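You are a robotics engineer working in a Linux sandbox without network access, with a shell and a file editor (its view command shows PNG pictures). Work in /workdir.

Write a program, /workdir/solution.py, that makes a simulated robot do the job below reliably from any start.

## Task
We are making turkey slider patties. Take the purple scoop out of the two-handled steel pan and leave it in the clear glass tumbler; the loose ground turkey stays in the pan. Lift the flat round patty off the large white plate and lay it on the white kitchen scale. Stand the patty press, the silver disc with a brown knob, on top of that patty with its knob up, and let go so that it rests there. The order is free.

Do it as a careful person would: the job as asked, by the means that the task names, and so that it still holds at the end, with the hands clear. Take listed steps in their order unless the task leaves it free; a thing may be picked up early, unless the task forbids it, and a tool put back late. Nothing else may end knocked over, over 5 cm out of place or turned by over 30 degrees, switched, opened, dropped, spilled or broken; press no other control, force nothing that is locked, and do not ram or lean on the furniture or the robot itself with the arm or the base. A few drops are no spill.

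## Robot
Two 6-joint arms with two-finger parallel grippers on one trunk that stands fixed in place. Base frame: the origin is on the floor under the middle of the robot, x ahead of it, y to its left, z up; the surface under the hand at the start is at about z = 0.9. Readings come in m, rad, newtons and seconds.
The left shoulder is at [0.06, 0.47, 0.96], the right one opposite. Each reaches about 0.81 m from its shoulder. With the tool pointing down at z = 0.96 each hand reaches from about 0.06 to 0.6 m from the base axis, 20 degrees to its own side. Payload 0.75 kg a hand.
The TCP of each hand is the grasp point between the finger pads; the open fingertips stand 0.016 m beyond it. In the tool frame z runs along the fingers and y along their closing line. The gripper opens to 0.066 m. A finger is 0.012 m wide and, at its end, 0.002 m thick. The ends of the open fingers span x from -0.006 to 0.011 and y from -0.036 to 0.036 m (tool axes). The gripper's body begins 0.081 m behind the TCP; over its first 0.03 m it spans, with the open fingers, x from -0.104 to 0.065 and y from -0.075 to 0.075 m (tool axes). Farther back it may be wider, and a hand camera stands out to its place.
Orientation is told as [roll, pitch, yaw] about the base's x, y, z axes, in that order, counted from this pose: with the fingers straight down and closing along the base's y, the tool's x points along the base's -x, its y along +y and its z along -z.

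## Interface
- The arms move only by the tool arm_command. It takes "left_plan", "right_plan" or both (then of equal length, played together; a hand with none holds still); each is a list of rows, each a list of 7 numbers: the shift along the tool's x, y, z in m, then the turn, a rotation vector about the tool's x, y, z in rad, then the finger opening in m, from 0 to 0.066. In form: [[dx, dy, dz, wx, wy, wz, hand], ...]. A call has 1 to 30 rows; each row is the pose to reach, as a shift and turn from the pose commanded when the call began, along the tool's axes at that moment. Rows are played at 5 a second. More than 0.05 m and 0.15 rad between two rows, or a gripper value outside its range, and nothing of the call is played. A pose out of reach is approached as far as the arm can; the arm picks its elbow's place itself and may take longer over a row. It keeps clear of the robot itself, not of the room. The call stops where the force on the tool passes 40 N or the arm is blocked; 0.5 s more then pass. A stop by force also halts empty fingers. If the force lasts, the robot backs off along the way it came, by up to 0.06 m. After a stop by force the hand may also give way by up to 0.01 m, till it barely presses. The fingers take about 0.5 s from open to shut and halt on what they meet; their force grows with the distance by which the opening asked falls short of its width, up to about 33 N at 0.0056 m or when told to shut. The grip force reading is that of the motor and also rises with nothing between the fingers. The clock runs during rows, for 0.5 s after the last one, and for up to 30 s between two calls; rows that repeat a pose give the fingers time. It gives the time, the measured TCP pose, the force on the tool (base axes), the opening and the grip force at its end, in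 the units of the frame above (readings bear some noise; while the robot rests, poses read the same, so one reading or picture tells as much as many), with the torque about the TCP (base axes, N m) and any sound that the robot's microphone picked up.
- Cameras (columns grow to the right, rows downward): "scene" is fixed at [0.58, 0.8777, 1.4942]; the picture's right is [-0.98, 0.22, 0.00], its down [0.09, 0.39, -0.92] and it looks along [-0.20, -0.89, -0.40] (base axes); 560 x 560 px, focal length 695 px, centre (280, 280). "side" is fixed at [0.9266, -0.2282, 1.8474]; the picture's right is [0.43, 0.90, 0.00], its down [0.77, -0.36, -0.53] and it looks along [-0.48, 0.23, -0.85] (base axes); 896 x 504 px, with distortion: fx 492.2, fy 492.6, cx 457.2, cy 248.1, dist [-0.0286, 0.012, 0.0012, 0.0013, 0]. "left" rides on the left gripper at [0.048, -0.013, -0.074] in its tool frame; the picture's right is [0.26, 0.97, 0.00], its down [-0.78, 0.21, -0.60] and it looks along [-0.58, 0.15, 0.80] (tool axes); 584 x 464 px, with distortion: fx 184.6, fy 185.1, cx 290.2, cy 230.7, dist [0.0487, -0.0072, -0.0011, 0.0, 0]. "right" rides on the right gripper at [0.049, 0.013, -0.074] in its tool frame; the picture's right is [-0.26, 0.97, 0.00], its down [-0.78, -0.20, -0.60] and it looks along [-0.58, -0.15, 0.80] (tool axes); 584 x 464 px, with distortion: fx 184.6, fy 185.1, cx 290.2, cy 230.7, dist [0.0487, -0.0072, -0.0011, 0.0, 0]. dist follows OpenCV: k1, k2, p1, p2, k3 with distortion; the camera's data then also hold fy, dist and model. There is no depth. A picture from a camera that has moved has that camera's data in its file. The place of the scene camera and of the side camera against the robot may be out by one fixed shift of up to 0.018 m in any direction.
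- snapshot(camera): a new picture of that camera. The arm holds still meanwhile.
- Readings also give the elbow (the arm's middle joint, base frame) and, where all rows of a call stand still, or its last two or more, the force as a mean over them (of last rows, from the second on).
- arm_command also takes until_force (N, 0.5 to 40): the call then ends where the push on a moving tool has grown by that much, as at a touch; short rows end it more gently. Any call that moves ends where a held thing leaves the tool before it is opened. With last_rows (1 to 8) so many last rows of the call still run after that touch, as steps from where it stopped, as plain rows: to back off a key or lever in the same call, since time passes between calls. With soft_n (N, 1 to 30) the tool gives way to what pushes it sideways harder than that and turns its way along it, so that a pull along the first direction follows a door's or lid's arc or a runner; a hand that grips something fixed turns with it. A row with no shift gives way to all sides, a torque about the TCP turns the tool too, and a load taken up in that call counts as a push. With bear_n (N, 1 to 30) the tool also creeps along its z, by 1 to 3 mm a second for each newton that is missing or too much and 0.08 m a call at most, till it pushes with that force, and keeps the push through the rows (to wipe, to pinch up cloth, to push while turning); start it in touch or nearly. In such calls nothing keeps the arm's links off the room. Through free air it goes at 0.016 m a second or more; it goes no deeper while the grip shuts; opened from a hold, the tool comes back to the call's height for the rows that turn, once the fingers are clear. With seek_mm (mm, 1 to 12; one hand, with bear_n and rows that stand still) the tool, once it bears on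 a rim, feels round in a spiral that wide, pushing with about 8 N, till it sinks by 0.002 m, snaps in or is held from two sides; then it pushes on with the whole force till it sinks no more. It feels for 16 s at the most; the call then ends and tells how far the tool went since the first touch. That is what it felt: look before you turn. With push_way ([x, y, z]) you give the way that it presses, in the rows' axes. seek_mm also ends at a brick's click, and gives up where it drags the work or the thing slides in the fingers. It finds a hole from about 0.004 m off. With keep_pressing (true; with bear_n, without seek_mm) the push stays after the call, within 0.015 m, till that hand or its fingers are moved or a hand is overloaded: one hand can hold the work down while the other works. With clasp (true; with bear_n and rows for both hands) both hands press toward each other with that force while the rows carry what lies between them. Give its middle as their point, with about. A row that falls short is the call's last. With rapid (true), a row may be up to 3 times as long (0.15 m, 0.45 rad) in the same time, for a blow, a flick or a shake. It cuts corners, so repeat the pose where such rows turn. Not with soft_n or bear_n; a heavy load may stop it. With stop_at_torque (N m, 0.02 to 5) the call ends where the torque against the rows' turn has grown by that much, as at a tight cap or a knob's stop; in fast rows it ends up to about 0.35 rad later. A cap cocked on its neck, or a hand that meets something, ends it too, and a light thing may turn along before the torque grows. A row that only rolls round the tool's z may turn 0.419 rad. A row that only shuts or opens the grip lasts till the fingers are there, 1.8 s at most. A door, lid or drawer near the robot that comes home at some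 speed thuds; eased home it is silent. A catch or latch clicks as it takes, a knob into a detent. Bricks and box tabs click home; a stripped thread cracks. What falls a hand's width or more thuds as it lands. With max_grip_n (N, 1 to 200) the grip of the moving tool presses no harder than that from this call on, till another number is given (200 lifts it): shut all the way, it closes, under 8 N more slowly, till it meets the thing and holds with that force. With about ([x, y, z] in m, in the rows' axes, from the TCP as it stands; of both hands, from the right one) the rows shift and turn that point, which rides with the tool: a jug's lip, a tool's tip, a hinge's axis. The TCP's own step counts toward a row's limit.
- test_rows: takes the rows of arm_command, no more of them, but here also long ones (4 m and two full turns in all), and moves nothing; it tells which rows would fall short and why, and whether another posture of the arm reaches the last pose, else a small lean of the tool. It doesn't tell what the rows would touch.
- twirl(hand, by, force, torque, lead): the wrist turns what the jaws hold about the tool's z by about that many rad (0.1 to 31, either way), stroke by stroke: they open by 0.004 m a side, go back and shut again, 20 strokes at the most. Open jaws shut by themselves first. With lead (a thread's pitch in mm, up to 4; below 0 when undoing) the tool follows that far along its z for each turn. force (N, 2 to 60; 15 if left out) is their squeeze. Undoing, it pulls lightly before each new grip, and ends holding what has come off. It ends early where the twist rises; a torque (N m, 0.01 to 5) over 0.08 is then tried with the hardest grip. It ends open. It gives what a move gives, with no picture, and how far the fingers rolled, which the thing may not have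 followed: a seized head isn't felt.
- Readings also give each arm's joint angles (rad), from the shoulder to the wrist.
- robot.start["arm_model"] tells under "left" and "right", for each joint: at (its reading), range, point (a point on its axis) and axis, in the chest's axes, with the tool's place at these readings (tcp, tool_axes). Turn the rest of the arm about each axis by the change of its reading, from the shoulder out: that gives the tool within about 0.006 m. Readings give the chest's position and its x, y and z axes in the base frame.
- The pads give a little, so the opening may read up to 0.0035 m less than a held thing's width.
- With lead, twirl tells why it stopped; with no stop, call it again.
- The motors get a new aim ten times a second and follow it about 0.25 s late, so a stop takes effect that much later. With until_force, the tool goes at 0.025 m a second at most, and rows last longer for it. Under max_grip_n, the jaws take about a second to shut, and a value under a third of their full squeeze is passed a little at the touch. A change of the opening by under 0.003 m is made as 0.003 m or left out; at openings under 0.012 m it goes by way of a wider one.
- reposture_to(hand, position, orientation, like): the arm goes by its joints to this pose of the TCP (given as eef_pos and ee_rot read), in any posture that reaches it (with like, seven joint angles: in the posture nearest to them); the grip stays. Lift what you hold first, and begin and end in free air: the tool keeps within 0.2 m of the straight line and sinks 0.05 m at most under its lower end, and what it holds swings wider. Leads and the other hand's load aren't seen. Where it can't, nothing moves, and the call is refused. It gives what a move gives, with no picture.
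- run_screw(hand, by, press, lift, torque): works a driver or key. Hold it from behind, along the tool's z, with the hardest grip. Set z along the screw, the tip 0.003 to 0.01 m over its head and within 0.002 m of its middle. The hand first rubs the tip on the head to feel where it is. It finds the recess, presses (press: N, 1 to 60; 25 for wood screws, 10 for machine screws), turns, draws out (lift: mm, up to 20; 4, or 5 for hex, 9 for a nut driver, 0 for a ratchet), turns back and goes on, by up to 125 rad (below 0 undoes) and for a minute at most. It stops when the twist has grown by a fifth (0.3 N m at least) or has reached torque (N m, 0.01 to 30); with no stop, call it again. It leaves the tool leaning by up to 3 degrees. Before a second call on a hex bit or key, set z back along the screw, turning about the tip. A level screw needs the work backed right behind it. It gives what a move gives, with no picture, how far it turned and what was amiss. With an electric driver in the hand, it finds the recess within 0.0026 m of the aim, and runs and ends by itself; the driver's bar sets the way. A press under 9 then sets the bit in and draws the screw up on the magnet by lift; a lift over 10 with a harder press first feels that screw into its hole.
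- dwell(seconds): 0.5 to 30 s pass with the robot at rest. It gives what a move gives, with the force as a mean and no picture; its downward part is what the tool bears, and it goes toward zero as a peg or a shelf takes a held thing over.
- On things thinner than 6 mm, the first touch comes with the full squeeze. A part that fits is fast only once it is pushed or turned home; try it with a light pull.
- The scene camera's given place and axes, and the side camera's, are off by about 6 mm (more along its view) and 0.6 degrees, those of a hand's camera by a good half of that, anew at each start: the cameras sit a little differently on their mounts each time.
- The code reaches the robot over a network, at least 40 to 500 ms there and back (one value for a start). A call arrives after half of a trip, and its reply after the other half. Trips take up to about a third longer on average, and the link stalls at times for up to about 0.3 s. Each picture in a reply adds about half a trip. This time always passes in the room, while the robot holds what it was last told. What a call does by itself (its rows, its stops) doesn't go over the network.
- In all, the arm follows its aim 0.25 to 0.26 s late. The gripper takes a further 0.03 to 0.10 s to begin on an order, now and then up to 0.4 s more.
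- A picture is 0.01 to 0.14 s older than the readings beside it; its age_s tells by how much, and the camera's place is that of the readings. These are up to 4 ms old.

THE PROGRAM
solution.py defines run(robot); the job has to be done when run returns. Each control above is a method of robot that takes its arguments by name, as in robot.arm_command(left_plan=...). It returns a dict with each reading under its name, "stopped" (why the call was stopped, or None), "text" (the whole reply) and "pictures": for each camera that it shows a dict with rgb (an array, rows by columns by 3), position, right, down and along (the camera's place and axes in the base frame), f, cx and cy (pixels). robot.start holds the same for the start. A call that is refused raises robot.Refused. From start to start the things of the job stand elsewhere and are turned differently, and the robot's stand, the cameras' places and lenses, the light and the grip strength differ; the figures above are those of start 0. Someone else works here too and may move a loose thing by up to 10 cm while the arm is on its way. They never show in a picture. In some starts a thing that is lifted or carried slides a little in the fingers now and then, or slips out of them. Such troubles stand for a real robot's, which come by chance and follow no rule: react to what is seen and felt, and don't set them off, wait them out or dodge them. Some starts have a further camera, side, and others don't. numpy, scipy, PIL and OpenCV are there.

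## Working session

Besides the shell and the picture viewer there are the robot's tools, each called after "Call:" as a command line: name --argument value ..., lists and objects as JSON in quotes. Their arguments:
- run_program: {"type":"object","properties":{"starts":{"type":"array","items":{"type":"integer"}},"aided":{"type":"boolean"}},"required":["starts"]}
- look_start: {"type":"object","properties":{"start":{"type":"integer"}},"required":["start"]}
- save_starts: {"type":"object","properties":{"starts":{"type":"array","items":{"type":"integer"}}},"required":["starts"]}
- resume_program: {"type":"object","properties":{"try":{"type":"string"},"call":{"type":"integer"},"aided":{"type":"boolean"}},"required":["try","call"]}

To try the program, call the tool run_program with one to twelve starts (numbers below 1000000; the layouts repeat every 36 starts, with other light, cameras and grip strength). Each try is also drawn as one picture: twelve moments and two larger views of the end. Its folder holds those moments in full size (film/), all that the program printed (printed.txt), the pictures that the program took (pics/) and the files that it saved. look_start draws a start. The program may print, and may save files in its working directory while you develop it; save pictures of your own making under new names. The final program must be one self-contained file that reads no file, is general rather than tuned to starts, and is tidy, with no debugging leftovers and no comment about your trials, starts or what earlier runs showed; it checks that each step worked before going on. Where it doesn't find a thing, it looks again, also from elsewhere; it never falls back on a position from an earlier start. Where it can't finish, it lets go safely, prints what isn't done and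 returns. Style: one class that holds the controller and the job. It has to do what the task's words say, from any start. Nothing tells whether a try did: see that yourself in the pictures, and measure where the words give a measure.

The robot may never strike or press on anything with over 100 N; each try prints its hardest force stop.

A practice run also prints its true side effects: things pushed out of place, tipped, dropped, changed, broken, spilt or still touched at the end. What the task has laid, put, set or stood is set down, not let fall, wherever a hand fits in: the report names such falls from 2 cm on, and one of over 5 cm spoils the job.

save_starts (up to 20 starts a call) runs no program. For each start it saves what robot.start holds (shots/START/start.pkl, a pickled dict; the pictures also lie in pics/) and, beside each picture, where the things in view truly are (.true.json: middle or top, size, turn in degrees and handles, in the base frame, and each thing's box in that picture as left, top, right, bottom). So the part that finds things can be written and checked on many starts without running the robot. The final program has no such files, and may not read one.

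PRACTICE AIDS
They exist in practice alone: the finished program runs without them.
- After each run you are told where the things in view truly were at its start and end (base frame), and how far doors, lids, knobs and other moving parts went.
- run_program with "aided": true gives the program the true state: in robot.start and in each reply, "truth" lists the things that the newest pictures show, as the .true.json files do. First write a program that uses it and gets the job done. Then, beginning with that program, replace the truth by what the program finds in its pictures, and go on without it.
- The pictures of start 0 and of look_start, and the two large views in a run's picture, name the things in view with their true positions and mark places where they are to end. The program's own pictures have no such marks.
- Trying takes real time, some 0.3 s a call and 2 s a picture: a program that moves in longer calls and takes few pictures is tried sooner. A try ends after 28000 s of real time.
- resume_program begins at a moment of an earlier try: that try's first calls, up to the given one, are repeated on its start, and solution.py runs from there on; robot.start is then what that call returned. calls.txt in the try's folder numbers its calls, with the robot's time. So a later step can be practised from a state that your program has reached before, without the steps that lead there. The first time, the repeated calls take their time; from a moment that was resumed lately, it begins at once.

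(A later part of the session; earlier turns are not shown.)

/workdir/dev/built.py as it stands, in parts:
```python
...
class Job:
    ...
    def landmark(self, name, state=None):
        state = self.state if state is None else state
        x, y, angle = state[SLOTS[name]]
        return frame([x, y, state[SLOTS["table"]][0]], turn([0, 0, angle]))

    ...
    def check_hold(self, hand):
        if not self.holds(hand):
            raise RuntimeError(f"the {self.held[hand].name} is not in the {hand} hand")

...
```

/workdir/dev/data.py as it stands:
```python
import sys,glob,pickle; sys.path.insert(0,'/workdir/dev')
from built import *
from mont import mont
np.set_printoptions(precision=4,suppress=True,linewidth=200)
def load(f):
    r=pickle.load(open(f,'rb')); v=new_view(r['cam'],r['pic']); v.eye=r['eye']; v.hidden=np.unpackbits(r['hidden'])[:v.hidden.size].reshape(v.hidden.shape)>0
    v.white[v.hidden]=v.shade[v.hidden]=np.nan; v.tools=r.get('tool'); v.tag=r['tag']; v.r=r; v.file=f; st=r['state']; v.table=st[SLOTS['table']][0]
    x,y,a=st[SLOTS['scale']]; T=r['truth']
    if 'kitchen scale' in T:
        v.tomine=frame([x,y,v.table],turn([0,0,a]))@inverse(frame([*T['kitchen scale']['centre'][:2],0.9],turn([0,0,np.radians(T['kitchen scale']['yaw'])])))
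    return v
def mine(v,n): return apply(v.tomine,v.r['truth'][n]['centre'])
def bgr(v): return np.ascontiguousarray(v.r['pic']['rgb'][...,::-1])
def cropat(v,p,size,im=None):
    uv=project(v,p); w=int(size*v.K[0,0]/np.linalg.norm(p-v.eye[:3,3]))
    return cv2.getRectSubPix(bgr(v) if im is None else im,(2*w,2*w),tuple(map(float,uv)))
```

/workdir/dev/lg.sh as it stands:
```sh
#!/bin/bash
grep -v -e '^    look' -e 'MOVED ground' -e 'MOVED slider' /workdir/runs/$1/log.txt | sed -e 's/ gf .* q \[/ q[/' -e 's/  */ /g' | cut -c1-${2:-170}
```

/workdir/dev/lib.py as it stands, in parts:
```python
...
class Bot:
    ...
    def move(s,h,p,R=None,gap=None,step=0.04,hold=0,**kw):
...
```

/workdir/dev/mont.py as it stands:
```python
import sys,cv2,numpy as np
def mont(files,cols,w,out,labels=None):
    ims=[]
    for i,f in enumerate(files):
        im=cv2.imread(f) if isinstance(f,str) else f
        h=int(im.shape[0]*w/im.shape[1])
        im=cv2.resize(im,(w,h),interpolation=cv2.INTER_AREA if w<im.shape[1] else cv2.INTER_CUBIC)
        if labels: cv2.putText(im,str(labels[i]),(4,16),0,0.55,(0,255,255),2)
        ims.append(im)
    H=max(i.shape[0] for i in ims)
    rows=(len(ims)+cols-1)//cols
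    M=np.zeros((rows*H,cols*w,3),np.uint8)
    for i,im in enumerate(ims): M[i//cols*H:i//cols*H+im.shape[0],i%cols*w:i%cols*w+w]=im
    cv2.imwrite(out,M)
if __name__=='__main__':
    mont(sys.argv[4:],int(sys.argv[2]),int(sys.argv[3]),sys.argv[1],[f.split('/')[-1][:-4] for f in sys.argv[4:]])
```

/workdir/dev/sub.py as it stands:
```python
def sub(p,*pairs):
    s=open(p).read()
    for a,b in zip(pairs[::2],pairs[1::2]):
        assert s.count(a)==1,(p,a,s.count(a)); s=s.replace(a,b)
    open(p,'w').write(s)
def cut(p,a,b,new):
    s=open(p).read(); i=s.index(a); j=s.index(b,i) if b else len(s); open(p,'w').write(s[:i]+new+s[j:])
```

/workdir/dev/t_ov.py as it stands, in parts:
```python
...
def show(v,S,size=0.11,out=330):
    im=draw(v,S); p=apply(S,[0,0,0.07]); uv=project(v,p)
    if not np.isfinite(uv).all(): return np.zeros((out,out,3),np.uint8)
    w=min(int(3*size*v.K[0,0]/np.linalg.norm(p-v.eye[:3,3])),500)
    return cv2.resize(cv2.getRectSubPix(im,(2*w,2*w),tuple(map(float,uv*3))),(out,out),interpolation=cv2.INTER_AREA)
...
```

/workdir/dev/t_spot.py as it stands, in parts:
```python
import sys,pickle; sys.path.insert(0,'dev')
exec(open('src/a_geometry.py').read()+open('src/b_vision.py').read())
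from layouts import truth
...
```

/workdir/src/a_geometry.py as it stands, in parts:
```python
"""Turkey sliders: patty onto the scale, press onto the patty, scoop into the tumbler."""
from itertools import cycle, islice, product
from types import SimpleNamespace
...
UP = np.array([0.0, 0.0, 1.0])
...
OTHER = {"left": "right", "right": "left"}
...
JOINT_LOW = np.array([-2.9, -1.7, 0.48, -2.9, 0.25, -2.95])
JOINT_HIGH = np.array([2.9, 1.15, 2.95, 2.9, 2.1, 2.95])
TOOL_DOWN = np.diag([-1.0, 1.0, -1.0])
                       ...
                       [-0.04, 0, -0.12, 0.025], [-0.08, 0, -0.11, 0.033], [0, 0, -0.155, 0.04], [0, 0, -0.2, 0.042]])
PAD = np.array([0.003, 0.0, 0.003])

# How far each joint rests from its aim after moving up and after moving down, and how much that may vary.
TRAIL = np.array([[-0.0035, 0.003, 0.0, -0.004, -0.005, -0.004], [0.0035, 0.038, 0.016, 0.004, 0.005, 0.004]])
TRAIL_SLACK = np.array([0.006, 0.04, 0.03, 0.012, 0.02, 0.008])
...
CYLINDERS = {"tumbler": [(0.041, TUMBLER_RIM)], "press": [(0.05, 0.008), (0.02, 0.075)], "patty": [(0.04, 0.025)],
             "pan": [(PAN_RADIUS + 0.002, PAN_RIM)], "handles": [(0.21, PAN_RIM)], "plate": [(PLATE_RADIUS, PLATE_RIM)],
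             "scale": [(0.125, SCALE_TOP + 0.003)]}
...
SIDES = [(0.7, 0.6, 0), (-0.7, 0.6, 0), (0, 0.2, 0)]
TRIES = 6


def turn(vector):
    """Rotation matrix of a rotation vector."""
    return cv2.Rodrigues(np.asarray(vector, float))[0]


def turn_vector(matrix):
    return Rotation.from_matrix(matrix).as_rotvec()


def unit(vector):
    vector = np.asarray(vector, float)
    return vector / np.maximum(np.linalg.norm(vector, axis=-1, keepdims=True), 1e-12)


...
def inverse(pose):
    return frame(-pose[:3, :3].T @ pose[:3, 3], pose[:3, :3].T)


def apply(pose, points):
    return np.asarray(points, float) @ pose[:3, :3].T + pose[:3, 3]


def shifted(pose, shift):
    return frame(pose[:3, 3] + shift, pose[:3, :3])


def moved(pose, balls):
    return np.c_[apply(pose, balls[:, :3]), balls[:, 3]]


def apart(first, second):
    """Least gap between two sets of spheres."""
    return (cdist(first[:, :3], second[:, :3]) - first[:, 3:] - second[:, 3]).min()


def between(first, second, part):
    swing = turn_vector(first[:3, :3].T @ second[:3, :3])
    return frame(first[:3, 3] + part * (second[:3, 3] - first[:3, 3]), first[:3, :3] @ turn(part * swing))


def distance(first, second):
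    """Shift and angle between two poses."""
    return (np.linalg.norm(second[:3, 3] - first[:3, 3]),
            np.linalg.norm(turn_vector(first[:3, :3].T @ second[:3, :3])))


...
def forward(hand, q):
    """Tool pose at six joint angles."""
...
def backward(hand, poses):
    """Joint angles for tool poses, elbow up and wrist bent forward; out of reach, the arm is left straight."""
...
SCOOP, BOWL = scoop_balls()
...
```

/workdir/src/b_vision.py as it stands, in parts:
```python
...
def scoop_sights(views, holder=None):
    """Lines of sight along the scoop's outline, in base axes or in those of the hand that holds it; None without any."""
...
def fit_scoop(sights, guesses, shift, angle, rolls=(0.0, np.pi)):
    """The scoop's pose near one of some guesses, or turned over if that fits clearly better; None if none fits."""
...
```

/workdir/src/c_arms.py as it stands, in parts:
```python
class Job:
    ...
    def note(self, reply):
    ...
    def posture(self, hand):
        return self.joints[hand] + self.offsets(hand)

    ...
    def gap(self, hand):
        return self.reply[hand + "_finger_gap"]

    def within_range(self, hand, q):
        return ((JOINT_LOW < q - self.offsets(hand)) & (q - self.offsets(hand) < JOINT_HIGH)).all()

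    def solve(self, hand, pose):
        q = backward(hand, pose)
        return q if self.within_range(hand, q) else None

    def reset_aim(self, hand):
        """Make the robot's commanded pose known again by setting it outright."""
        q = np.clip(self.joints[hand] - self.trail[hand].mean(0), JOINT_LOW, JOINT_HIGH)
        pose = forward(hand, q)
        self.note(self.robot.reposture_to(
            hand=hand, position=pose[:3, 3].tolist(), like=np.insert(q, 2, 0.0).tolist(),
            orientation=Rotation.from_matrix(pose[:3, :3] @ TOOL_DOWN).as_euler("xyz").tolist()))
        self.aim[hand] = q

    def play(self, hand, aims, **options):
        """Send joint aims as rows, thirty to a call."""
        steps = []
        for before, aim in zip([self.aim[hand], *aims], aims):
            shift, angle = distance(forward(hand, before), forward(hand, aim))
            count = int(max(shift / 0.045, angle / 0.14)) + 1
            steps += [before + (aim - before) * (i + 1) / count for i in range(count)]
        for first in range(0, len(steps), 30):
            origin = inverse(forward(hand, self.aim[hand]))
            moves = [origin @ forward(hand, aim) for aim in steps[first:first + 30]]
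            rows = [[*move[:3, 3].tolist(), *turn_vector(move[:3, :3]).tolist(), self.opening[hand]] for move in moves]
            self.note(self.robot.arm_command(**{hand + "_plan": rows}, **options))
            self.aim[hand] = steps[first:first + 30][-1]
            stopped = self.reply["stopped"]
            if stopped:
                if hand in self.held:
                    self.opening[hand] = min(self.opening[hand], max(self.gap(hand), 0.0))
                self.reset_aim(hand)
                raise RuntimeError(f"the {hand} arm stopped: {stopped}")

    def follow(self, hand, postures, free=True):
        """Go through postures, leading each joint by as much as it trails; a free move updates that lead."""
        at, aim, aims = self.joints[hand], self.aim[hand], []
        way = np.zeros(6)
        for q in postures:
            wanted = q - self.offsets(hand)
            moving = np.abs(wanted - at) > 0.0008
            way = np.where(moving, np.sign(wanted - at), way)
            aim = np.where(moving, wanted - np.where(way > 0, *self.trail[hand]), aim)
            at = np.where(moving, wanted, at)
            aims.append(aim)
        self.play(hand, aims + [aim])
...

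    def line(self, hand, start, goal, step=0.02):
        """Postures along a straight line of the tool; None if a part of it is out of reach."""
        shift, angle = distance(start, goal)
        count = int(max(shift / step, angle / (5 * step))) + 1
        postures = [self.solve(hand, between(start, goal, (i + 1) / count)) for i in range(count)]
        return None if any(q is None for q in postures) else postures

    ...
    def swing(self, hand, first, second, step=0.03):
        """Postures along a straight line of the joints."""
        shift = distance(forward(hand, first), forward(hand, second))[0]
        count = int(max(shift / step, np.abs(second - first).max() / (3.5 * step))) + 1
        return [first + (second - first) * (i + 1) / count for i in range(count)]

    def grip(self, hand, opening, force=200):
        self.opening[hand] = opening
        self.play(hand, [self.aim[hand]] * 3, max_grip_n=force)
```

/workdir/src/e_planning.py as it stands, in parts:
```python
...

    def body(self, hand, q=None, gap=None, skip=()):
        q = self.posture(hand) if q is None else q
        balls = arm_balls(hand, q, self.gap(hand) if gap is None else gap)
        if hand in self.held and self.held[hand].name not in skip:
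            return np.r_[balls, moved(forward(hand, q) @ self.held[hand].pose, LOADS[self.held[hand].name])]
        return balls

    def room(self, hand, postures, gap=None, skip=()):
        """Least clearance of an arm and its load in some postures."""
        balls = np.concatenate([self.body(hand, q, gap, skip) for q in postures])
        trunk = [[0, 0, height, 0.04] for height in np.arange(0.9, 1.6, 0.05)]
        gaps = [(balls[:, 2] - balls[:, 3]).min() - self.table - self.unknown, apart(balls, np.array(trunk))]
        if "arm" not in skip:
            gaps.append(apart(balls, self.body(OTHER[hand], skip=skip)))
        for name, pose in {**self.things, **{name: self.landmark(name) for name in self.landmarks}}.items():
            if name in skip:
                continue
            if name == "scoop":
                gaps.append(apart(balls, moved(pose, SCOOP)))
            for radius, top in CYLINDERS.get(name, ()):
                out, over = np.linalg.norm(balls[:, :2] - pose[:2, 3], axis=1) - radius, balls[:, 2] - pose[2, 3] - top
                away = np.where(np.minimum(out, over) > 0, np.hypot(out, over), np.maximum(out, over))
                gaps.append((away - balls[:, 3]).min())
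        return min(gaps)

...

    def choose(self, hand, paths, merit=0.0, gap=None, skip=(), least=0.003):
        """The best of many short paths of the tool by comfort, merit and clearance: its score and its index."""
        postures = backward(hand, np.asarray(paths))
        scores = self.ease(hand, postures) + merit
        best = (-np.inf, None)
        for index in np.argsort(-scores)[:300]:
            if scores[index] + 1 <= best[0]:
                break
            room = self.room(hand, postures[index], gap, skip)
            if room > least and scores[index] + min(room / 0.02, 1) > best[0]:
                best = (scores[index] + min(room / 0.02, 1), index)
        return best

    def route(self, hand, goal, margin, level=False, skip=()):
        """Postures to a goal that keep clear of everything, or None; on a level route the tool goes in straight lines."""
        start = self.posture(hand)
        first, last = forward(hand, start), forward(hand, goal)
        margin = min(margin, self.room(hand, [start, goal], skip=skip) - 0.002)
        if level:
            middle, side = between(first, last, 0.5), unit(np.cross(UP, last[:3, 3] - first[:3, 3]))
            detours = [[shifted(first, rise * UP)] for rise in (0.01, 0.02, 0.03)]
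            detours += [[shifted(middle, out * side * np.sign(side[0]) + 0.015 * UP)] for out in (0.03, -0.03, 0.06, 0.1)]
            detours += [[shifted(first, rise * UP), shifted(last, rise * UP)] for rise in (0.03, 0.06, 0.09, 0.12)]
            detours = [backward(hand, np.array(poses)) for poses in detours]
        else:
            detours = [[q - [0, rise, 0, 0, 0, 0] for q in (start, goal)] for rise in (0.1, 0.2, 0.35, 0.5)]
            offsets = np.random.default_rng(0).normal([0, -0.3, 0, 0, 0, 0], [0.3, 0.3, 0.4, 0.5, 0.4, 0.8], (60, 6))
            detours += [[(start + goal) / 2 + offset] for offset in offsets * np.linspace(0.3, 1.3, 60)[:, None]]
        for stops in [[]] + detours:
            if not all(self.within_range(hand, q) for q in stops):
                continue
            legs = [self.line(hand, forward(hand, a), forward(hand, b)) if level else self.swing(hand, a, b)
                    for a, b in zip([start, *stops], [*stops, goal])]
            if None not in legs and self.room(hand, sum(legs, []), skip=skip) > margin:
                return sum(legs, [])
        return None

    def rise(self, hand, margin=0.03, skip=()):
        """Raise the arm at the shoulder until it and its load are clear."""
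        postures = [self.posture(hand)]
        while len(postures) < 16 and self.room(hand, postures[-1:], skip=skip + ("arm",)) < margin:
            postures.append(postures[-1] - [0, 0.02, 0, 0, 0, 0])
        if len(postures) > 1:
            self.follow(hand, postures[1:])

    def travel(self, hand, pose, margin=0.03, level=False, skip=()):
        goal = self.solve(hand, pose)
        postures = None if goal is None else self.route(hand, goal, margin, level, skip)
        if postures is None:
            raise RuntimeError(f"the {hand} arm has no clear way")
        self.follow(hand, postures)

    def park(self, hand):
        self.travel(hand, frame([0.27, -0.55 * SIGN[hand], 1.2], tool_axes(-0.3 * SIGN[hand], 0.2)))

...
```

```bash
cd /workdir; cp -r src src_bak_028; cat > /tmp/e1.py <<'EOF'
import sys; sys.path.insert(0,'dev')
from sub import *
cut('src/c_arms.py','    def reset_aim','    def line(','''    def reset_aim(self, hand):
        """Make the robot's commanded pose known again by setting it outright."""
        self.aim[hand] = self.joints[hand]
        q = np.clip(self.joints[hand] - self.trail[hand].mean(0), JOINT_LOW, JOINT_HIGH)
        pose = forward(hand, q)
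        self.note(self.robot.reposture_to(
            hand=hand, position=pose[:3, 3].tolist(), like=np.insert(q, 2, 0.0).tolist(),
            orientation=Rotation.from_matrix(pose[:3, :3] @ TOOL_DOWN).as_euler("xyz").tolist()))
        self.aim[hand] = q

    def play(self, hand, aims, **options):
        """Send joint aims as rows, thirty to a call; False if the robot stopped short."""
        steps, pending = [self.aim[hand]], list(aims)
        while pending:
            shift, angle = distance(forward(hand, steps[-1]), forward(hand, pending[0]))
            if shift > 0.048 or angle > 0.145:
                pending.insert(0, (steps[-1] + pending[0]) / 2)
            else:
                steps.append(pending.pop(0))
        for first in range(1, len(steps), 30):
            origin = inverse(forward(hand, self.aim[hand]))
            moves = [origin @ forward(hand, aim) for aim in steps[first:first + 30]]
            rows = [[*move[:3, 3].tolist(), *turn_vector(move[:3, :3]).tolist(), self.opening[hand]] for move in moves]
            self.note(self.robot.arm_command(**{hand + "_plan": rows}, **options))
            self.aim[hand] = steps[first:first + 30][-1]
            if self.reply["stopped"] or any("out of reach" in key for key in self.reply):
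                self.reset_aim(hand)
                if hand in self.held:
                    self.check_hold(hand)
                return False
        return True

    def lead(self, hand, postures):
        """Aims that lead each joint through postures by as much as it trails, and the way each joint goes last."""
        at, aim, way, aims = self.joints[hand], self.aim[hand], np.zeros(6), []
        for wanted in np.subtract(postures, self.offsets(hand)):
            moving = np.abs(wanted - at) > 0.0008
            way = np.where(moving, np.sign(wanted - at), way)
            aim = np.where(moving, wanted - np.where(way > 0, *self.trail[hand]), aim)
            at = np.where(moving, wanted, at)
            aims.append(aim)
        return aims + [aim], way

    def follow(self, hand, postures, free=True):
        """Go through postures; a move that ends in free air tells how far the joints trail.

        Friction may read as a push and yielding meat as a lost load, so a stopped move is taken up again."""
        for _ in range(3):
            aims, way = self.lead(hand, postures)
            if self.play(hand, aims):
                break
            postures = postures[np.abs(np.subtract(postures, self.posture(hand))).sum(1).argmin():]
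        else:
            raise RuntimeError(f"the {hand} arm is held up")
        if free:
            seen = np.clip(self.joints[hand] - aims[-1], TRAIL - TRAIL_SLACK, TRAIL + TRAIL_SLACK)
            self.trail[hand] += 0.7 * np.array([way > 0, way < 0]) * (seen - self.trail[hand])

''')
cut('src/c_arms.py','    def grip(',None,'''    def grip(self, hand, opening, force=200):
        self.opening[hand] = opening
        if not any(self.play(hand, [self.aim[hand]] * 3, max_grip_n=force) for _ in range(3)):
            raise RuntimeError(f"the {hand} fingers are held up")
''')
cut('src/e_planning.py','    def room(','    def choose(','''    def gaps(self, hand, postures, opening=None, skip=()):
        """Least clearance of an arm and its load, in some postures, from each obstacle in turn."""
        balls = np.concatenate([self.body(hand, q, opening, skip) for q in postures])
        gaps = [(balls[:, 2] - balls[:, 3]).min() - self.table - self.unknown, apart(balls, TRUNK)]
        if "arm" not in skip:
            gaps.append(apart(balls, self.body(OTHER[hand], skip=skip)))
        for name, pose in {**self.things, **{name: self.landmark(name) for name in self.landmarks}}.items():
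            if name in skip:
                continue
            if name == "scoop":
                gaps.append(apart(balls, moved(pose, SCOOP)))
            for radius, top in CYLINDERS.get(name, ()):
                out, over = np.linalg.norm(balls[:, :2] - pose[:2, 3], axis=1) - radius, balls[:, 2] - pose[2, 3] - top
                away = np.where(np.minimum(out, over) > 0, np.hypot(out, over), np.maximum(out, over))
                gaps.append((away - balls[:, 3]).min())
        return np.array(gaps)

    def room(self, hand, postures, opening=None, skip=()):
        return self.gaps(hand, postures, opening, skip).min()

    def ease(self, hand, postures):
        """How comfortable runs of postures are: 1 at best, less when stretched or near limits, minus infinity beyond."""
        read = postures - self.offsets(hand)
        spare = np.minimum(read - JOINT_LOW, JOINT_HIGH - read).min((-1, -2))
        smooth = (np.abs(np.diff(read, axis=-2)) < 1.2).all((-1, -2))
        strain = 0.1 * np.abs(read[..., 3]).max(-1) + 1.5 * np.maximum(1.0 - read[..., 2].min(-1), 0)
        return np.where(smooth & (spare > 0.03), np.minimum(spare / 0.25, 1) - strain, -np.inf)

''')
sub('src/e_planning.py','def body(self, hand, q=None, gap=None, skip=()):','def body(self, hand, q=None, opening=None, skip=()):',
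 'self.gap(hand) if gap is None else gap','self.gap(hand) if opening is None else opening',
 'merit=0.0, gap=None, skip','merit=0.0, opening=None, skip','postures[index], gap, skip','postures[index], opening, skip')
cut('src/e_planning.py','    def route(','    def rise(','''    def route(self, hand, goal, margin, level=False, skip=()):
        """Postures to a goal that keep clear of everything, or None; on a level route the tool goes in low straight lines."""
        start = self.posture(hand)
        first, last = forward(hand, start), forward(hand, goal)
        margins = np.minimum(margin, self.gaps(hand, [start, goal], skip=skip) - 0.002)
        if level:
            side = unit(np.cross(UP, last[:3, 3] - first[:3, 3]))
            detours = (np.array([shifted(between(first, last, part), aside * side + rise * UP) for part in parts])
                       for aside, rise, parts in LEVEL_DETOURS)
            detours = (list(backward(hand, poses)) for poses in detours if poses[:, 0, 3].min() > min(NEAREST, first[0, 3]))
        else:
            detours = [[q - [0, rise, 0, 0, 0, 0] for q in (start, goal)] for rise in (0.1, 0.2, 0.35, 0.5)]
            offsets = np.random.default_rng(0).normal([0, -0.3, 0, 0, 0, 0], [0.3, 0.3, 0.4, 0.5, 0.4, 0.8], (60, 6))
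            detours += [[(start + goal) / 2 + offset] for offset in offsets * np.linspace(0.3, 1.3, 60)[:, None]]
        for stops in chain([[]], detours):
            if not all(self.within_range(hand, q) for q in stops):
                continue
            legs = [self.line(hand, forward(hand, a), forward(hand, b)) if level else self.swing(hand, a, b)
                    for a, b in zip([start, *stops], [*stops, goal])]
            if None not in legs and (self.gaps(hand, sum(legs, []), skip=skip) > margins).all():
                return sum(legs, [])
        return None

''')
cut('src/e_planning.py','    def travel(','    def park(','''    def travel(self, hand, pose, level=False, skip=()):
        goal = self.solve(hand, pose)
        for margin in () if goal is None else (0.022, 0.01) if level else (0.03, 0.015):
            postures = self.route(hand, goal, margin, level, skip)
            if postures:
                return self.follow(hand, postures)
        raise RuntimeError(f"the {hand} arm has no clear way")

''')
sub('src/a_geometry.py','from itertools import cycle, islice, product','from itertools import chain, cycle, islice, product',
'PAD = np.array([0.003, 0.0, 0.003])\n','''PAD = np.array([0.003, 0.0, 0.003])
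TRUNK = np.array([[0, 0, height, 0.04] for height in np.arange(0.9, 1.6, 0.05)])
''',
'TRIES = 6\n','''# Ways round for a level load, best first: how far aside, how far up, and at which parts of the straight way.
LEVEL_DETOURS = sorted(product(np.arange(-0.15, 0.16, 0.025), (0.0, 0.015, 0.03, 0.045, 0.07, 0.1, 0.12, 0.14),
                               ((0.5,), (0.0,), (1.0,), (0.25, 0.75), (0.0, 1.0))), key=lambda way: abs(way[0]) + 3 * way[1])
NEAREST = 0.3
TRIES = 6
''')
EOF
python3 /tmp/e1.py; grep -n "softly\|travel(" src/*.py
```

```text
src/e_planning.py:83:    def travel(self, hand, pose, level=False, skip=()):
src/e_planning.py:92:        self.travel(hand, frame([0.27, -0.55 * SIGN[hand], 1.2], tool_axes(-0.3 * SIGN[hand], 0.2)))
src/f_finding.py:15:            self.travel(hand, frame([ahead, -SIGN[hand] * aside, 1.24], tool_axes(0.1 * SIGN[hand], tilt)))
src/g_job.py:7:        self.softly(self.grip, hand, opening, force)
src/g_job.py:52:    def softly(self, move, *arguments):
src/g_job.py:73:            self.travel(hand, shifted(grasp, 0.075 * UP))
src/g_job.py:84:            self.softly(self.glide, hand, shifted(grasp, height * UP), step, False)
src/g_job.py:86:        self.softly(lambda: self.travel(hand, shifted(self.patty_place(hand), 0.028 * UP), 0.005, level=True))
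src/g_job.py:89:        self.softly(self.glide, hand, shifted(place, 0.02 * UP), 0.01)
src/g_job.py:90:        self.softly(self.glide, hand, place, 0.004, False)
src/g_job.py:148:        self.travel(hand, grasp @ frame([0, 0, -0.06]))
src/g_job.py:159:        self.travel(hand, self.over_patty(hand, seat, hold, 0.025), 0.008, level=True)
src/g_job.py:210:        self.travel(hand, self.things["scoop"] @ grasp @ frame([0, 0, -0.06]), skip=("handles",))
src/g_job.py:260:        self.travel(giver, self.meeting(giver)[0] @ inverse(self.held[giver].pose))
src/g_job.py:264:        self.travel(giver, scoop @ inverse(self.held[giver].pose))
src/g_job.py:266:        self.travel(taker, self.pose(giver) @ self.held[giver].pose @ grasp @ frame([0, 0, -0.06]))
src/g_job.py:300:            self.travel(hand, self.things["tumbler"] @ ENTRIES[index, 0] @ inverse(load.pose))
src/h_run.py:7:        self.softly(self.travel, hand, shifted(source, 0.03 * UP), 0.005, self.held[hand].name != "scoop", ("pan", "handles"))
src/h_run.py:8:        self.softly(self.glide, hand, source, 0.004, False)
```

```bash
cd /workdir; cat dev/t_ov.py dev/t_ho.py; ls runs/026_start5/snap* | sed -n 48,110p | xargs -n1 basename | tr '\n' ' '; dev/lg.sh 026_start5 220 | sed -n '/MARK.*move_scoop/,$p' | head -70
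```

```text
from data import *
def draw(v,S,im=None,col=(0,255,0),k=3):
    im=cv2.resize(bgr(v),None,fx=k,fy=k,interpolation=cv2.INTER_CUBIC) if im is None else im
    m=np.zeros(im.shape[:2],np.uint8)
    for b in moved(S,SCOOP):
        pts=project(v,b[:3]+b[3]*(lambda u:flat(np.arange(12)*np.pi/6)@np.array([(a:=unit(np.cross(u,[.1,.2,1]))),np.cross(u,a),u]))(unit(b[:3]-v.eye[:3,3])))
        if np.isfinite(pts).all(): cv2.fillConvexPoly(m,((pts*k+(k-1)/2)*16).astype(np.int32),1,shift=4)
    cv2.drawContours(im,cv2.findContours(m,cv2.RETR_EXTERNAL,cv2.CHAIN_APPROX_NONE)[0],-1,col,1); return im
def show(v,S,size=0.11,out=330):
    im=draw(v,S); p=apply(S,[0,0,0.07]); uv=project(v,p)
    if not np.isfinite(uv).all(): return np.zeros((out,out,3),np.uint8)
    w=min(int(3*size*v.K[0,0]/np.linalg.norm(p-v.eye[:3,3])),500)
    return cv2.resize(cv2.getRectSubPix(im,(2*w,2*w),tuple(map(float,uv*3))),(out,out),interpolation=cv2.INTER_AREA)
if __name__=='__main__':
    ims=[]
    for f in sorted(glob.glob(sys.argv[1]+'/snap*'))[-15:]:
        v=load(f)
        if 'right' in v.r['held']: ims.append(show(v,v.r['tool']['right']@v.r['held']['right'].pose))
    mont(ims,5,330,'pics/a.png')
from data import *
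from t_ov import show
ims=[]
for n in (50,61,72):
    v=load(glob.glob(f'runs/026_start5/snap{n:03d}_*.pkl')[0]); S=v.r['things']['scoop']; s=scoop_sights([v])
    m=scoop_misses(s,S,0.001); print(np.round(m,1))
    im=bgr(v).copy()
    for uv in project(v,apply(S,SCOOP[:,:3])):
        if np.isfinite(uv[0]): cv2.circle(im,tuple(map(int,uv)),1,(0,255,0),-1)
    cs=cv2.findContours(purple_mask(v).astype(np.uint8),cv2.RETR_EXTERNAL,cv2.CHAIN_APPROX_NONE)[0]; cv2.drawContours(im,cs,-1,(255,255,0),1)
    ims.append(im)
for n in (80,81,82):
  for n in [n+3]:
    v=load(glob.glob(f'runs/026_start5/snap{n:03d}_*.pkl')[0]); im=bgr(v).copy(); cs=cv2.findContours(purple_mask(v).astype(np.uint8),cv2.RETR_EXTERNAL,cv2.CHAIN_APPROX_NONE)[0]; cv2.drawContours(im,cs,-1,(255,255,0),1); ims.append(im)
mont(ims,3,584,'pics/sn.png')
snap047_left_move_scoop.pkl snap048_scene_move_scoop.pkl snap049_side_move_scoop.pkl snap050_left_move_scoop.pkl snap051_left_move_scoop.pkl snap052_left_move_scoop.pkl snap053_left_move_scoop.pkl snap054_scene_move_scoop.pkl snap055_side_move_scoop.pkl snap056_left_move_scoop.pkl snap057_left_move_scoop.pkl snap058_left_move_scoop.pkl snap059_scene_move_scoop.pkl snap060_side_move_scoop.pkl snap061_left_move_scoop.pkl snap062_left_move_scoop.pkl snap063_left_move_scoop.pkl snap064_left_move_scoop.pkl snap065_scene_move_scoop.pkl snap066_side_move_scoop.pkl snap067_left_move_scoop.pkl snap068_left_move_scoop.pkl snap069_left_move_scoop.pkl snap070_scene_move_scoop.pkl snap071_side_move_scoop.pkl snap072_left_move_scoop.pkl snap073_right_stand_press.pkl snap074_right_stand_press.pkl snap075_right_stand_press.pkl snap076_left_move_scoop.pkl snap077_left_move_scoop.pkl snap078_left_move_scoop.pkl snap079_scene_move_scoop.pkl snap080_side_move_scoop.pkl snap081_right_move_scoop.pkl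 snap082_right_move_scoop.pkl snap083_right_move_scoop.pkl snap084_scene_move_scoop.pkl snap085_side_move_scoop.pkl snap086_right_move_scoop.pkl snap087_right_move_scoop.pkl snap088_right_move_scoop.pkl snap089_left_move_scoop.pkl snap090_left_move_scoop.pkl snap091_left_move_scoop.pkl snap092_scene_move_scoop.pkl snap093_side_move_scoop.pkl snap094_right_move_scoop.pkl snap095_right_move_scoop.pkl snap096_right_move_scoop.pkl snap097_right_move_scoop.pkl snap098_left_move_scoop.pkl snap099_left_move_scoop.pkl snap100_left_move_scoop.pkl snap101_left_move_scoop.pkl snap102_scene_move_scoop.pkl snap103_side_move_scoop.pkl snap104_left_move_scoop.pkl snap105_left_move_scoop.pkl snap106_left_move_scoop.pkl snap107_scene_move_scoop.pkl snap108_side_move_scoop.pkl snap109_right_move_scoop.pkl MARK mark_06_move_scoop.pkl 97 t 221.3
STEP move_scoop
 spot tumbler n=5 half 0.12 -> [0.5008 0.2204 0.9455] z[0. 0. 1.] miss [-0.3 2.1 0. ] (0.1s)
 spot scoop n=5 half 0.12 -> [ 0.6591 -0.0201 0.9881] z[ 0.42 0.49 -0.76] miss [-0.5 4.9 4.4] (1.0s)
 grip r t=263.9 [ 0.5749 -0.1181 1.1659] gap 0.056 q[ 0.59 0.54 0.62 0.05 1.2 -0.01]
 travel r t=266.6 [ 0.5995 -0.0871 1.0731] err [ 2.5 -0.3 -2.8] [-0.1 -0.1 -0.1] gap 0.056 q[ 0.58 0.47 1.19 0.34 0.45 -0.1 ]
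 glide r t=269.1 [ 0.6232 -0.0654 1.0506] err [-1. -1.6 -4.5] [-0.5 0.2 -0.1] gap 0.056 q[ 0.59 0.61 1.02 0.29 0.48 -0.05]
 glide r t=271.1 [ 0.6369 -0.052 1.0435] err [-0.2 -0.4 -2.2] [-0.3 0. 0.1] gap 0.056 q[ 0.59 0.7 0.89 0.28 0.52 -0.03]
 grip r t=272.6 [ 0.6377 -0.0513 1.0441] gap 0.0255 q[ 0.59 0.7 0.88 0.27 0.52 -0.03]
 holds right scoop True 0.0255 [ 0.6611 -0.0192 0.988 ] z[ 0.42 0.49 -0.76] miss [1.5 4.8 3.3]
 glide r t=275.4 [ 0.6256 -0.0677 1.0758] err [ 0.6 -1.3 -6.7] [-0.5 0.8 -0.2] gap 0.0255 q[ 0.58 0.61 0.93 0.26 0.58 -0.01]
 holds right scoop True 0.0255 [ 0.6393 -0.045 1.1009] z[ 0.48 0.53 -0.7 ] miss [0.8 3.9 4.3]
 travel r t=307.8 [ 0.3904 -0.0744 1.0932] err [-0.7 -1. -0.7] [-0.6 0. 0.1] gap 0.0255 q[ 0.88 0.02 1.66 0. 0.62 -2.13]
 MOVED parsley leaf [0.702, -0.022, 0.92] -> [0.711, -0.019, 0.92] 0 call 130 tools [array([0.44, 0.02, 1.16]), array([ 0.39, -0.07, 1.09])]
 holds right scoop True 0.0255 [ 0.4464 -0.0474 1.0613] z[ 0.77 0.44 -0.47] miss [-6. -1.1 -7.2]
 in hand moved [ 5.1 11.7] bowl by 11.5 [ 0.451 -0.047 1.0679] z[ 0.79 0.45 -0.42] miss [-1.3 -0.8 -0.6]
 travel r t=357.0 [0.3859 0.0907 1.0941] err [0.7 0.4 2.1] [0.4 0.1 0. ] gap 0.0255 q[1.04 0.48 1. 0.05 0.77 1. ]
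 grip l t=358.6 [0.2655 0.5485 1.2066] gap 0.056 q[-0.36 -0.47 1.53 -0.04 1.89 -0.06]
 travel l t=363.1 [0.3789 0.1649 1.0998] err [-2.6 0. 0.3] [ 0.2 -0. -0.6] gap 0.056 q[ 0.45 -0.01 1.71 0.85 1.19 1.73]
 holds right scoop True 0.0255 [0.3752 0.1343 1.0391] z[-0. 0.65 -0.76] miss [-0.4 -0.6 -0.3]
move_scoop: the scoop is no longer where it was
 -> None
STEP recover
 holds right scoop True 0.0255 [0.3751 0.1343 1.039 ] z[-0. 0.65 -0.76] miss [-0.5 -0.6 -0.3]
 -> None
MARK mark_07_move_scoop.pkl 139 t 363.1
STEP move_scoop
 spot tumbler n=5 half 0.12 -> [0.5008 0.2204 0.9454] z[0. 0. 1.] miss [0.1 1.7 0. ] (0.1s)
 travel r t=405.0 [0.3858 0.09 1.0936] err [ 0.6 -0.4 1.7] [ 0.2 -0.2 -0. ] gap 0.0252 q[1.04 0.48 1.01 0.04 0.77 1. ]
 holds right scoop True 0.0255 [0.374 0.1315 1.0412] z[ 0. 0.65 -0.76] miss [-0.7 -1.3 -0.2]
 in hand moved [10.5 4.9] bowl by 5.7 [0.3734 0.1375 1.0466] z[ 0.01 0.62 -0.78] miss [-1.3 4.7 5.2]
 travel r t=449.5 [0.3888 0.0828 1.0841] err [ 1.8 -0.7 -1.2] [-0.4 0.2 -0. ] gap 0.0252 q[1.01 0.44 1.12 0.15 0.66 0.84]
 grip l t=450.9 [0.2639 0.5484 1.2043] gap 0.056 q[-0.35 -0.48 1.54 -0.05 1.89 -0.06]
 travel l t=455.9 [0.3842 0.1534 1.1086] err [1.5 0.3 1.7] [-0.2 0.3 0.1] gap 0.056 q[0.55 0.06 1.49 0.56 1.3 2.02]
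 holds right scoop True 0.0252 [0.3757 0.1313 1.0364] z[-0. 0.64 -0.77] miss [-2. 4.5 5.1]
 MOVED parsley leaf [0.711, -0.019, 0.92] -> [0.721, -0.026, 0.92] 0 call 161 tools [array([0.38, 0.15, 1.11]), array([0.39, 0.08, 1.09])]
move_scoop: the scoop is no longer where it was
 -> None
STEP recover
 holds right scoop True 0.0252 [0.3756 0.1314 1.0363] z[-0. 0.64 -0.77] miss [-2. 4.5 5.1]
 -> None
MARK mark_08_move_scoop.pkl 161 t 455.9
STEP move_scoop
 spot tumbler n=5 half 0.12 -> [0.5008 0.2214 0.9453] z[0. 0. 1.] miss [0.1 2.7 0. ] (0.1s)
 travel r t=497.4 [0.3885 0.0836 1.0828] err [ 1.4 0.1 -2.5] [ 0.1 0.3 -0.2] gap 0.0252 q[1.01 0.44 1.13 0.16 0.65 0.84]
 holds right scoop True 0.0252 [0.3752 0.1335 1.0307] z[-0. 0.64 -0.77] miss [-1.6 4.7 6.4]
 in hand moved [0.8 6.4] bowl by 1.0 [0.376 0.1345 1.0312] z[-0. 0.64 -0.76] miss [-0.8 5.7 6.9]
 travel r t=538.6 [0.3862 0.0824 1.0864] err [-0.8 -1.2 0.7] [ 0.2 -0.1 -0.2] gap 0.0252 q[1. 0.42 1.17 0.24 0.6 0.66]
 grip l t=540.0 [0.2677 0.5464 1.2004] gap 0.056 q[-0.35 -0.47 1.55 -0.03 1.88 -0.06]
 travel l t=544.8 [0.3795 0.1488 1.1106] err [-0.8 1.2 -2.7] [ 0.3 -0.1 -0.4] gap 0.056 q[ 0.58 0.06 1.47 0.53 1.3 -1.1 ]
 holds right scoop True 0.0252 [0.3735 0.1312 1.0393] z[ 0. 0.65 -0.76] miss [-2.2 5.4 6. ]
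move_scoop: the scoop is no longer where it was
 -> None
STEP recover
 holds right scoop True 0.0252 [0.3736 0.1311 1.0393] z[ 0. 0.65 -0.76] miss [-2.3 5.4 6. ]
 -> None
STEP recover
 holds right scoop True 0.0252 [0.3736 0.1311 1.0393] z[ 0. 0.65 -0.76] miss [-2.3 5.4 6. ]
 travel r t=548.4 [ 0.6356 -0.0526 1.0716] err [-1.3 -0.6 -1.9] [-0.2 0.1 0.4] gap 0.0255 q[ 0.59 0.7 0.8 0.25 0.62 -0. ]
 glide r t=551.0 [ 0.6359 -0.0514 1.0429] err [-0.9 0.7 -0.6] [-0.1 -0.1 0.2] gap 0.0246 q[ 0.59 0.7 0.9 0.28 0.52 -0.04]
 MOVED purple portion scoop [0.603, -0.054, 0.984] -> [0.606, -0.061, 0.976] 109 call 186 tools [array([0.38, 0.15, 1.11]), array([ 0.64, -0.05, 1.04])]
 grip r t=553.5 [ 0.6356 -0.051 1.0429] gap 0.0655 q[ 0.59 0.7 0.9 0.28 0.51 -0.04]
 MOVED purple portion scoop [0.606, -0.061, 0.976] -> [0.618, -0.076, 0.928] 177 call 187 tools [array([0.38, 0.15, 1.11]), array([ 0.6 , -0.09, 1.07])]
 glide r t=555.9 [ 0.5969 -0.0858 1.0715] err [ 0. 0.3 -0.9] [-0.1 -0.2 -0. ] gap 0.0655 q[ 0.58 0.46 1.2 0.35 0.45 -0.11]
 -> None
MARK mark_09_lay_patty.pkl 188 t 557.1
STEP lay_patty
 -> True
MARK mark_10_stand_press.pkl 188 t 557.1
STEP stand_press
```

```bash
cd /workdir; cat > dev/t_ov2.py <<'EOF'
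from data import *
from t_ov import show
run=sys.argv[1]; h=sys.argv[2]; ns=list(map(int,sys.argv[3:]))
vs=[load(glob.glob(f'runs/{run}/snap{n:03d}_*.pkl')[0]) for n in ns]
g=vs[-1].r['held'][h].pose
S=fit_scoop(scoop_sights(vs,h),[g],0.02,0.4)
v=vs[-1]; print('miss',1e3*(apply(v.tools[h]@S,[-0.0065,0,0.082])-mine(v,'purple portion scoop')), v.r['truth']['purple portion scoop'])
mont([show(v,v.tools[h]@S,0.11,400) for v in vs],3,400,'pics/a.png')
EOF
cd dev && cd .. && PYTHONPATH=dev python3 dev/t_ov2.py 026_start5 right 56 57 58 59 60 61
```

```text
Traceback (most recent call last):
  File "/workdir/dev/t_ov2.py", line 1, in <module>
    from data import *
  File "/workdir/dev/data.py", line 2, in <module>
    from built import *
  File "/workdir/dev/built.py", line 5, in <module>
    import cv2
ModuleNotFoundError: No module named 'cv2'
```

View /workdir/pics/a.png

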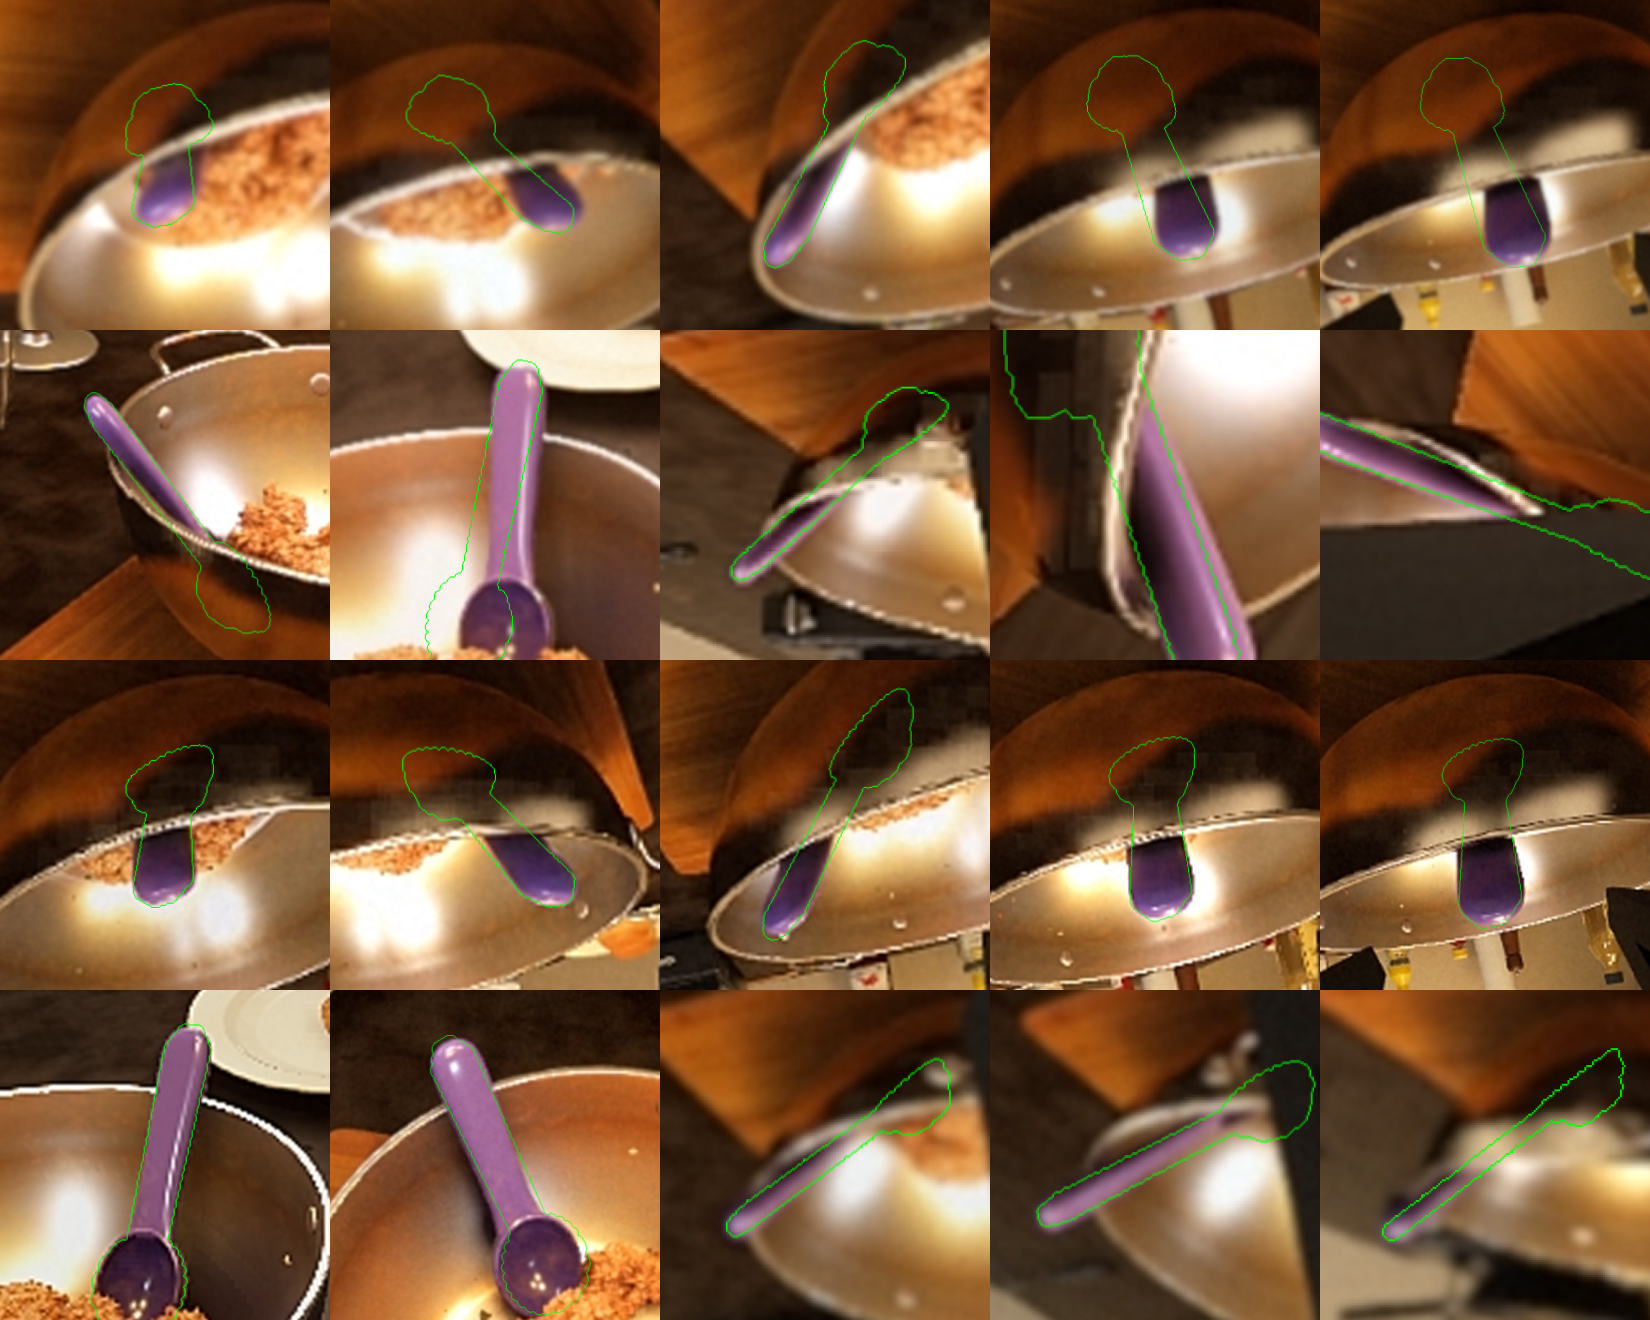

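```bash
cd /workdir; python3 dev/t_ov2.py 026_start5 right 56 57 58 59 60 61
```

```text
miss [0.4096 0.0175 2.7285] {'name': 'purple portion scoop', 'centre': [0.372, 0.128, 1.032], 'size': [0.164, 0.049, 0.026], 'yaw': 91.0, 'tilt': 72, 'foot_top_z': [0.952, 1.111]}
```

View /workdir/pics/a.png

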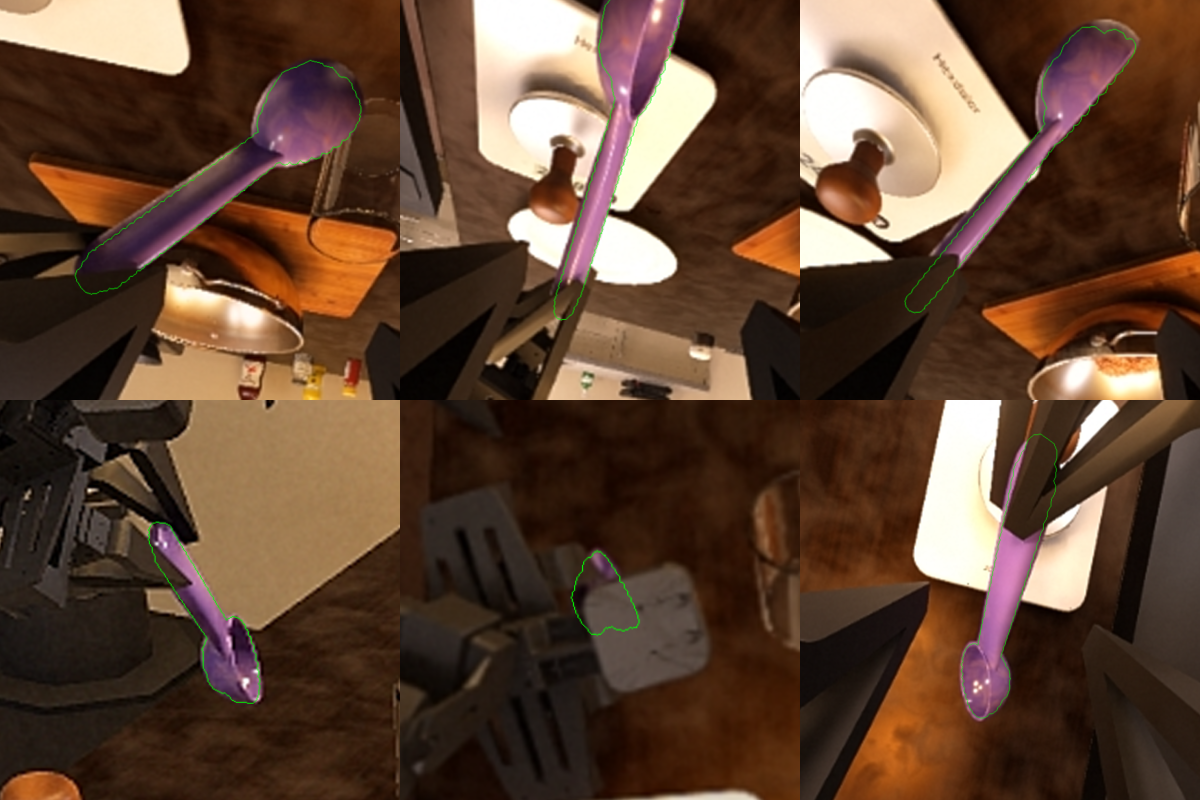

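```bash
cd /workdir; python3 dev/t_ov2.py 026_start5 right 51 52 53 54 55; cp pics/a.png pics/b.png;  python3 dev/t_ov2.py 026_start5 right 56 57 58 59 60; python3 dev/t_ov2.py 026_start5 right 62 63 64 65 66;python3 dev/t_ov2.py 026_start5 right 67 68 69 70 71; python3 dev/t_ov2.py 026_start5 right 67 68 69 70 71 72; python3 dev/t_ov2.py 026_start5 right 56 57 58 59 60
```

```text
miss [0.0906 2.779  3.1439] {'name': 'purple portion scoop', 'centre': [0.369, 0.138, 1.037], 'size': [0.164, 0.049, 0.026], 'yaw': 90.0, 'tilt': 75, 'foot_top_z': [0.957, 1.118]}
miss [-1.5267  4.8598  5.1676] {'name': 'purple portion scoop', 'centre': [0.369, 0.134, 1.042], 'size': [0.164, 0.049, 0.026], 'yaw': 89.0, 'tilt': 74, 'foot_top_z': [0.962, 1.123]}
miss [-0.7903  4.3116  3.031 ] {'name': 'purple portion scoop', 'centre': [0.372, 0.127, 1.035], 'size': [0.164, 0.049, 0.026], 'yaw': 91.0, 'tilt': 71, 'foot_top_z': [0.956, 1.115]}
miss [-0.9112  5.9234  6.8447] {'name': 'purple portion scoop', 'centre': [0.371, 0.13, 1.025], 'size': [0.164, 0.049, 0.026], 'yaw': 91.0, 'tilt': 72, 'foot_top_z': [0.946, 1.105]}
miss [-0.4778  6.7368  6.7955] {'name': 'purple portion scoop', 'centre': [0.37, 0.127, 1.034], 'size': [0.164, 0.049, 0.026], 'yaw': 91.0, 'tilt': 67, 'foot_top_z': [0.955, 1.113]}
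miss [-1.5267  4.8598  5.1676] {'name': 'purple portion scoop', 'centre': [0.369, 0.134, 1.042], 'size': [0.164, 0.049, 0.026], 'yaw': 89.0, 'tilt': 74, 'foot_top_z': [0.962, 1.123]}
```

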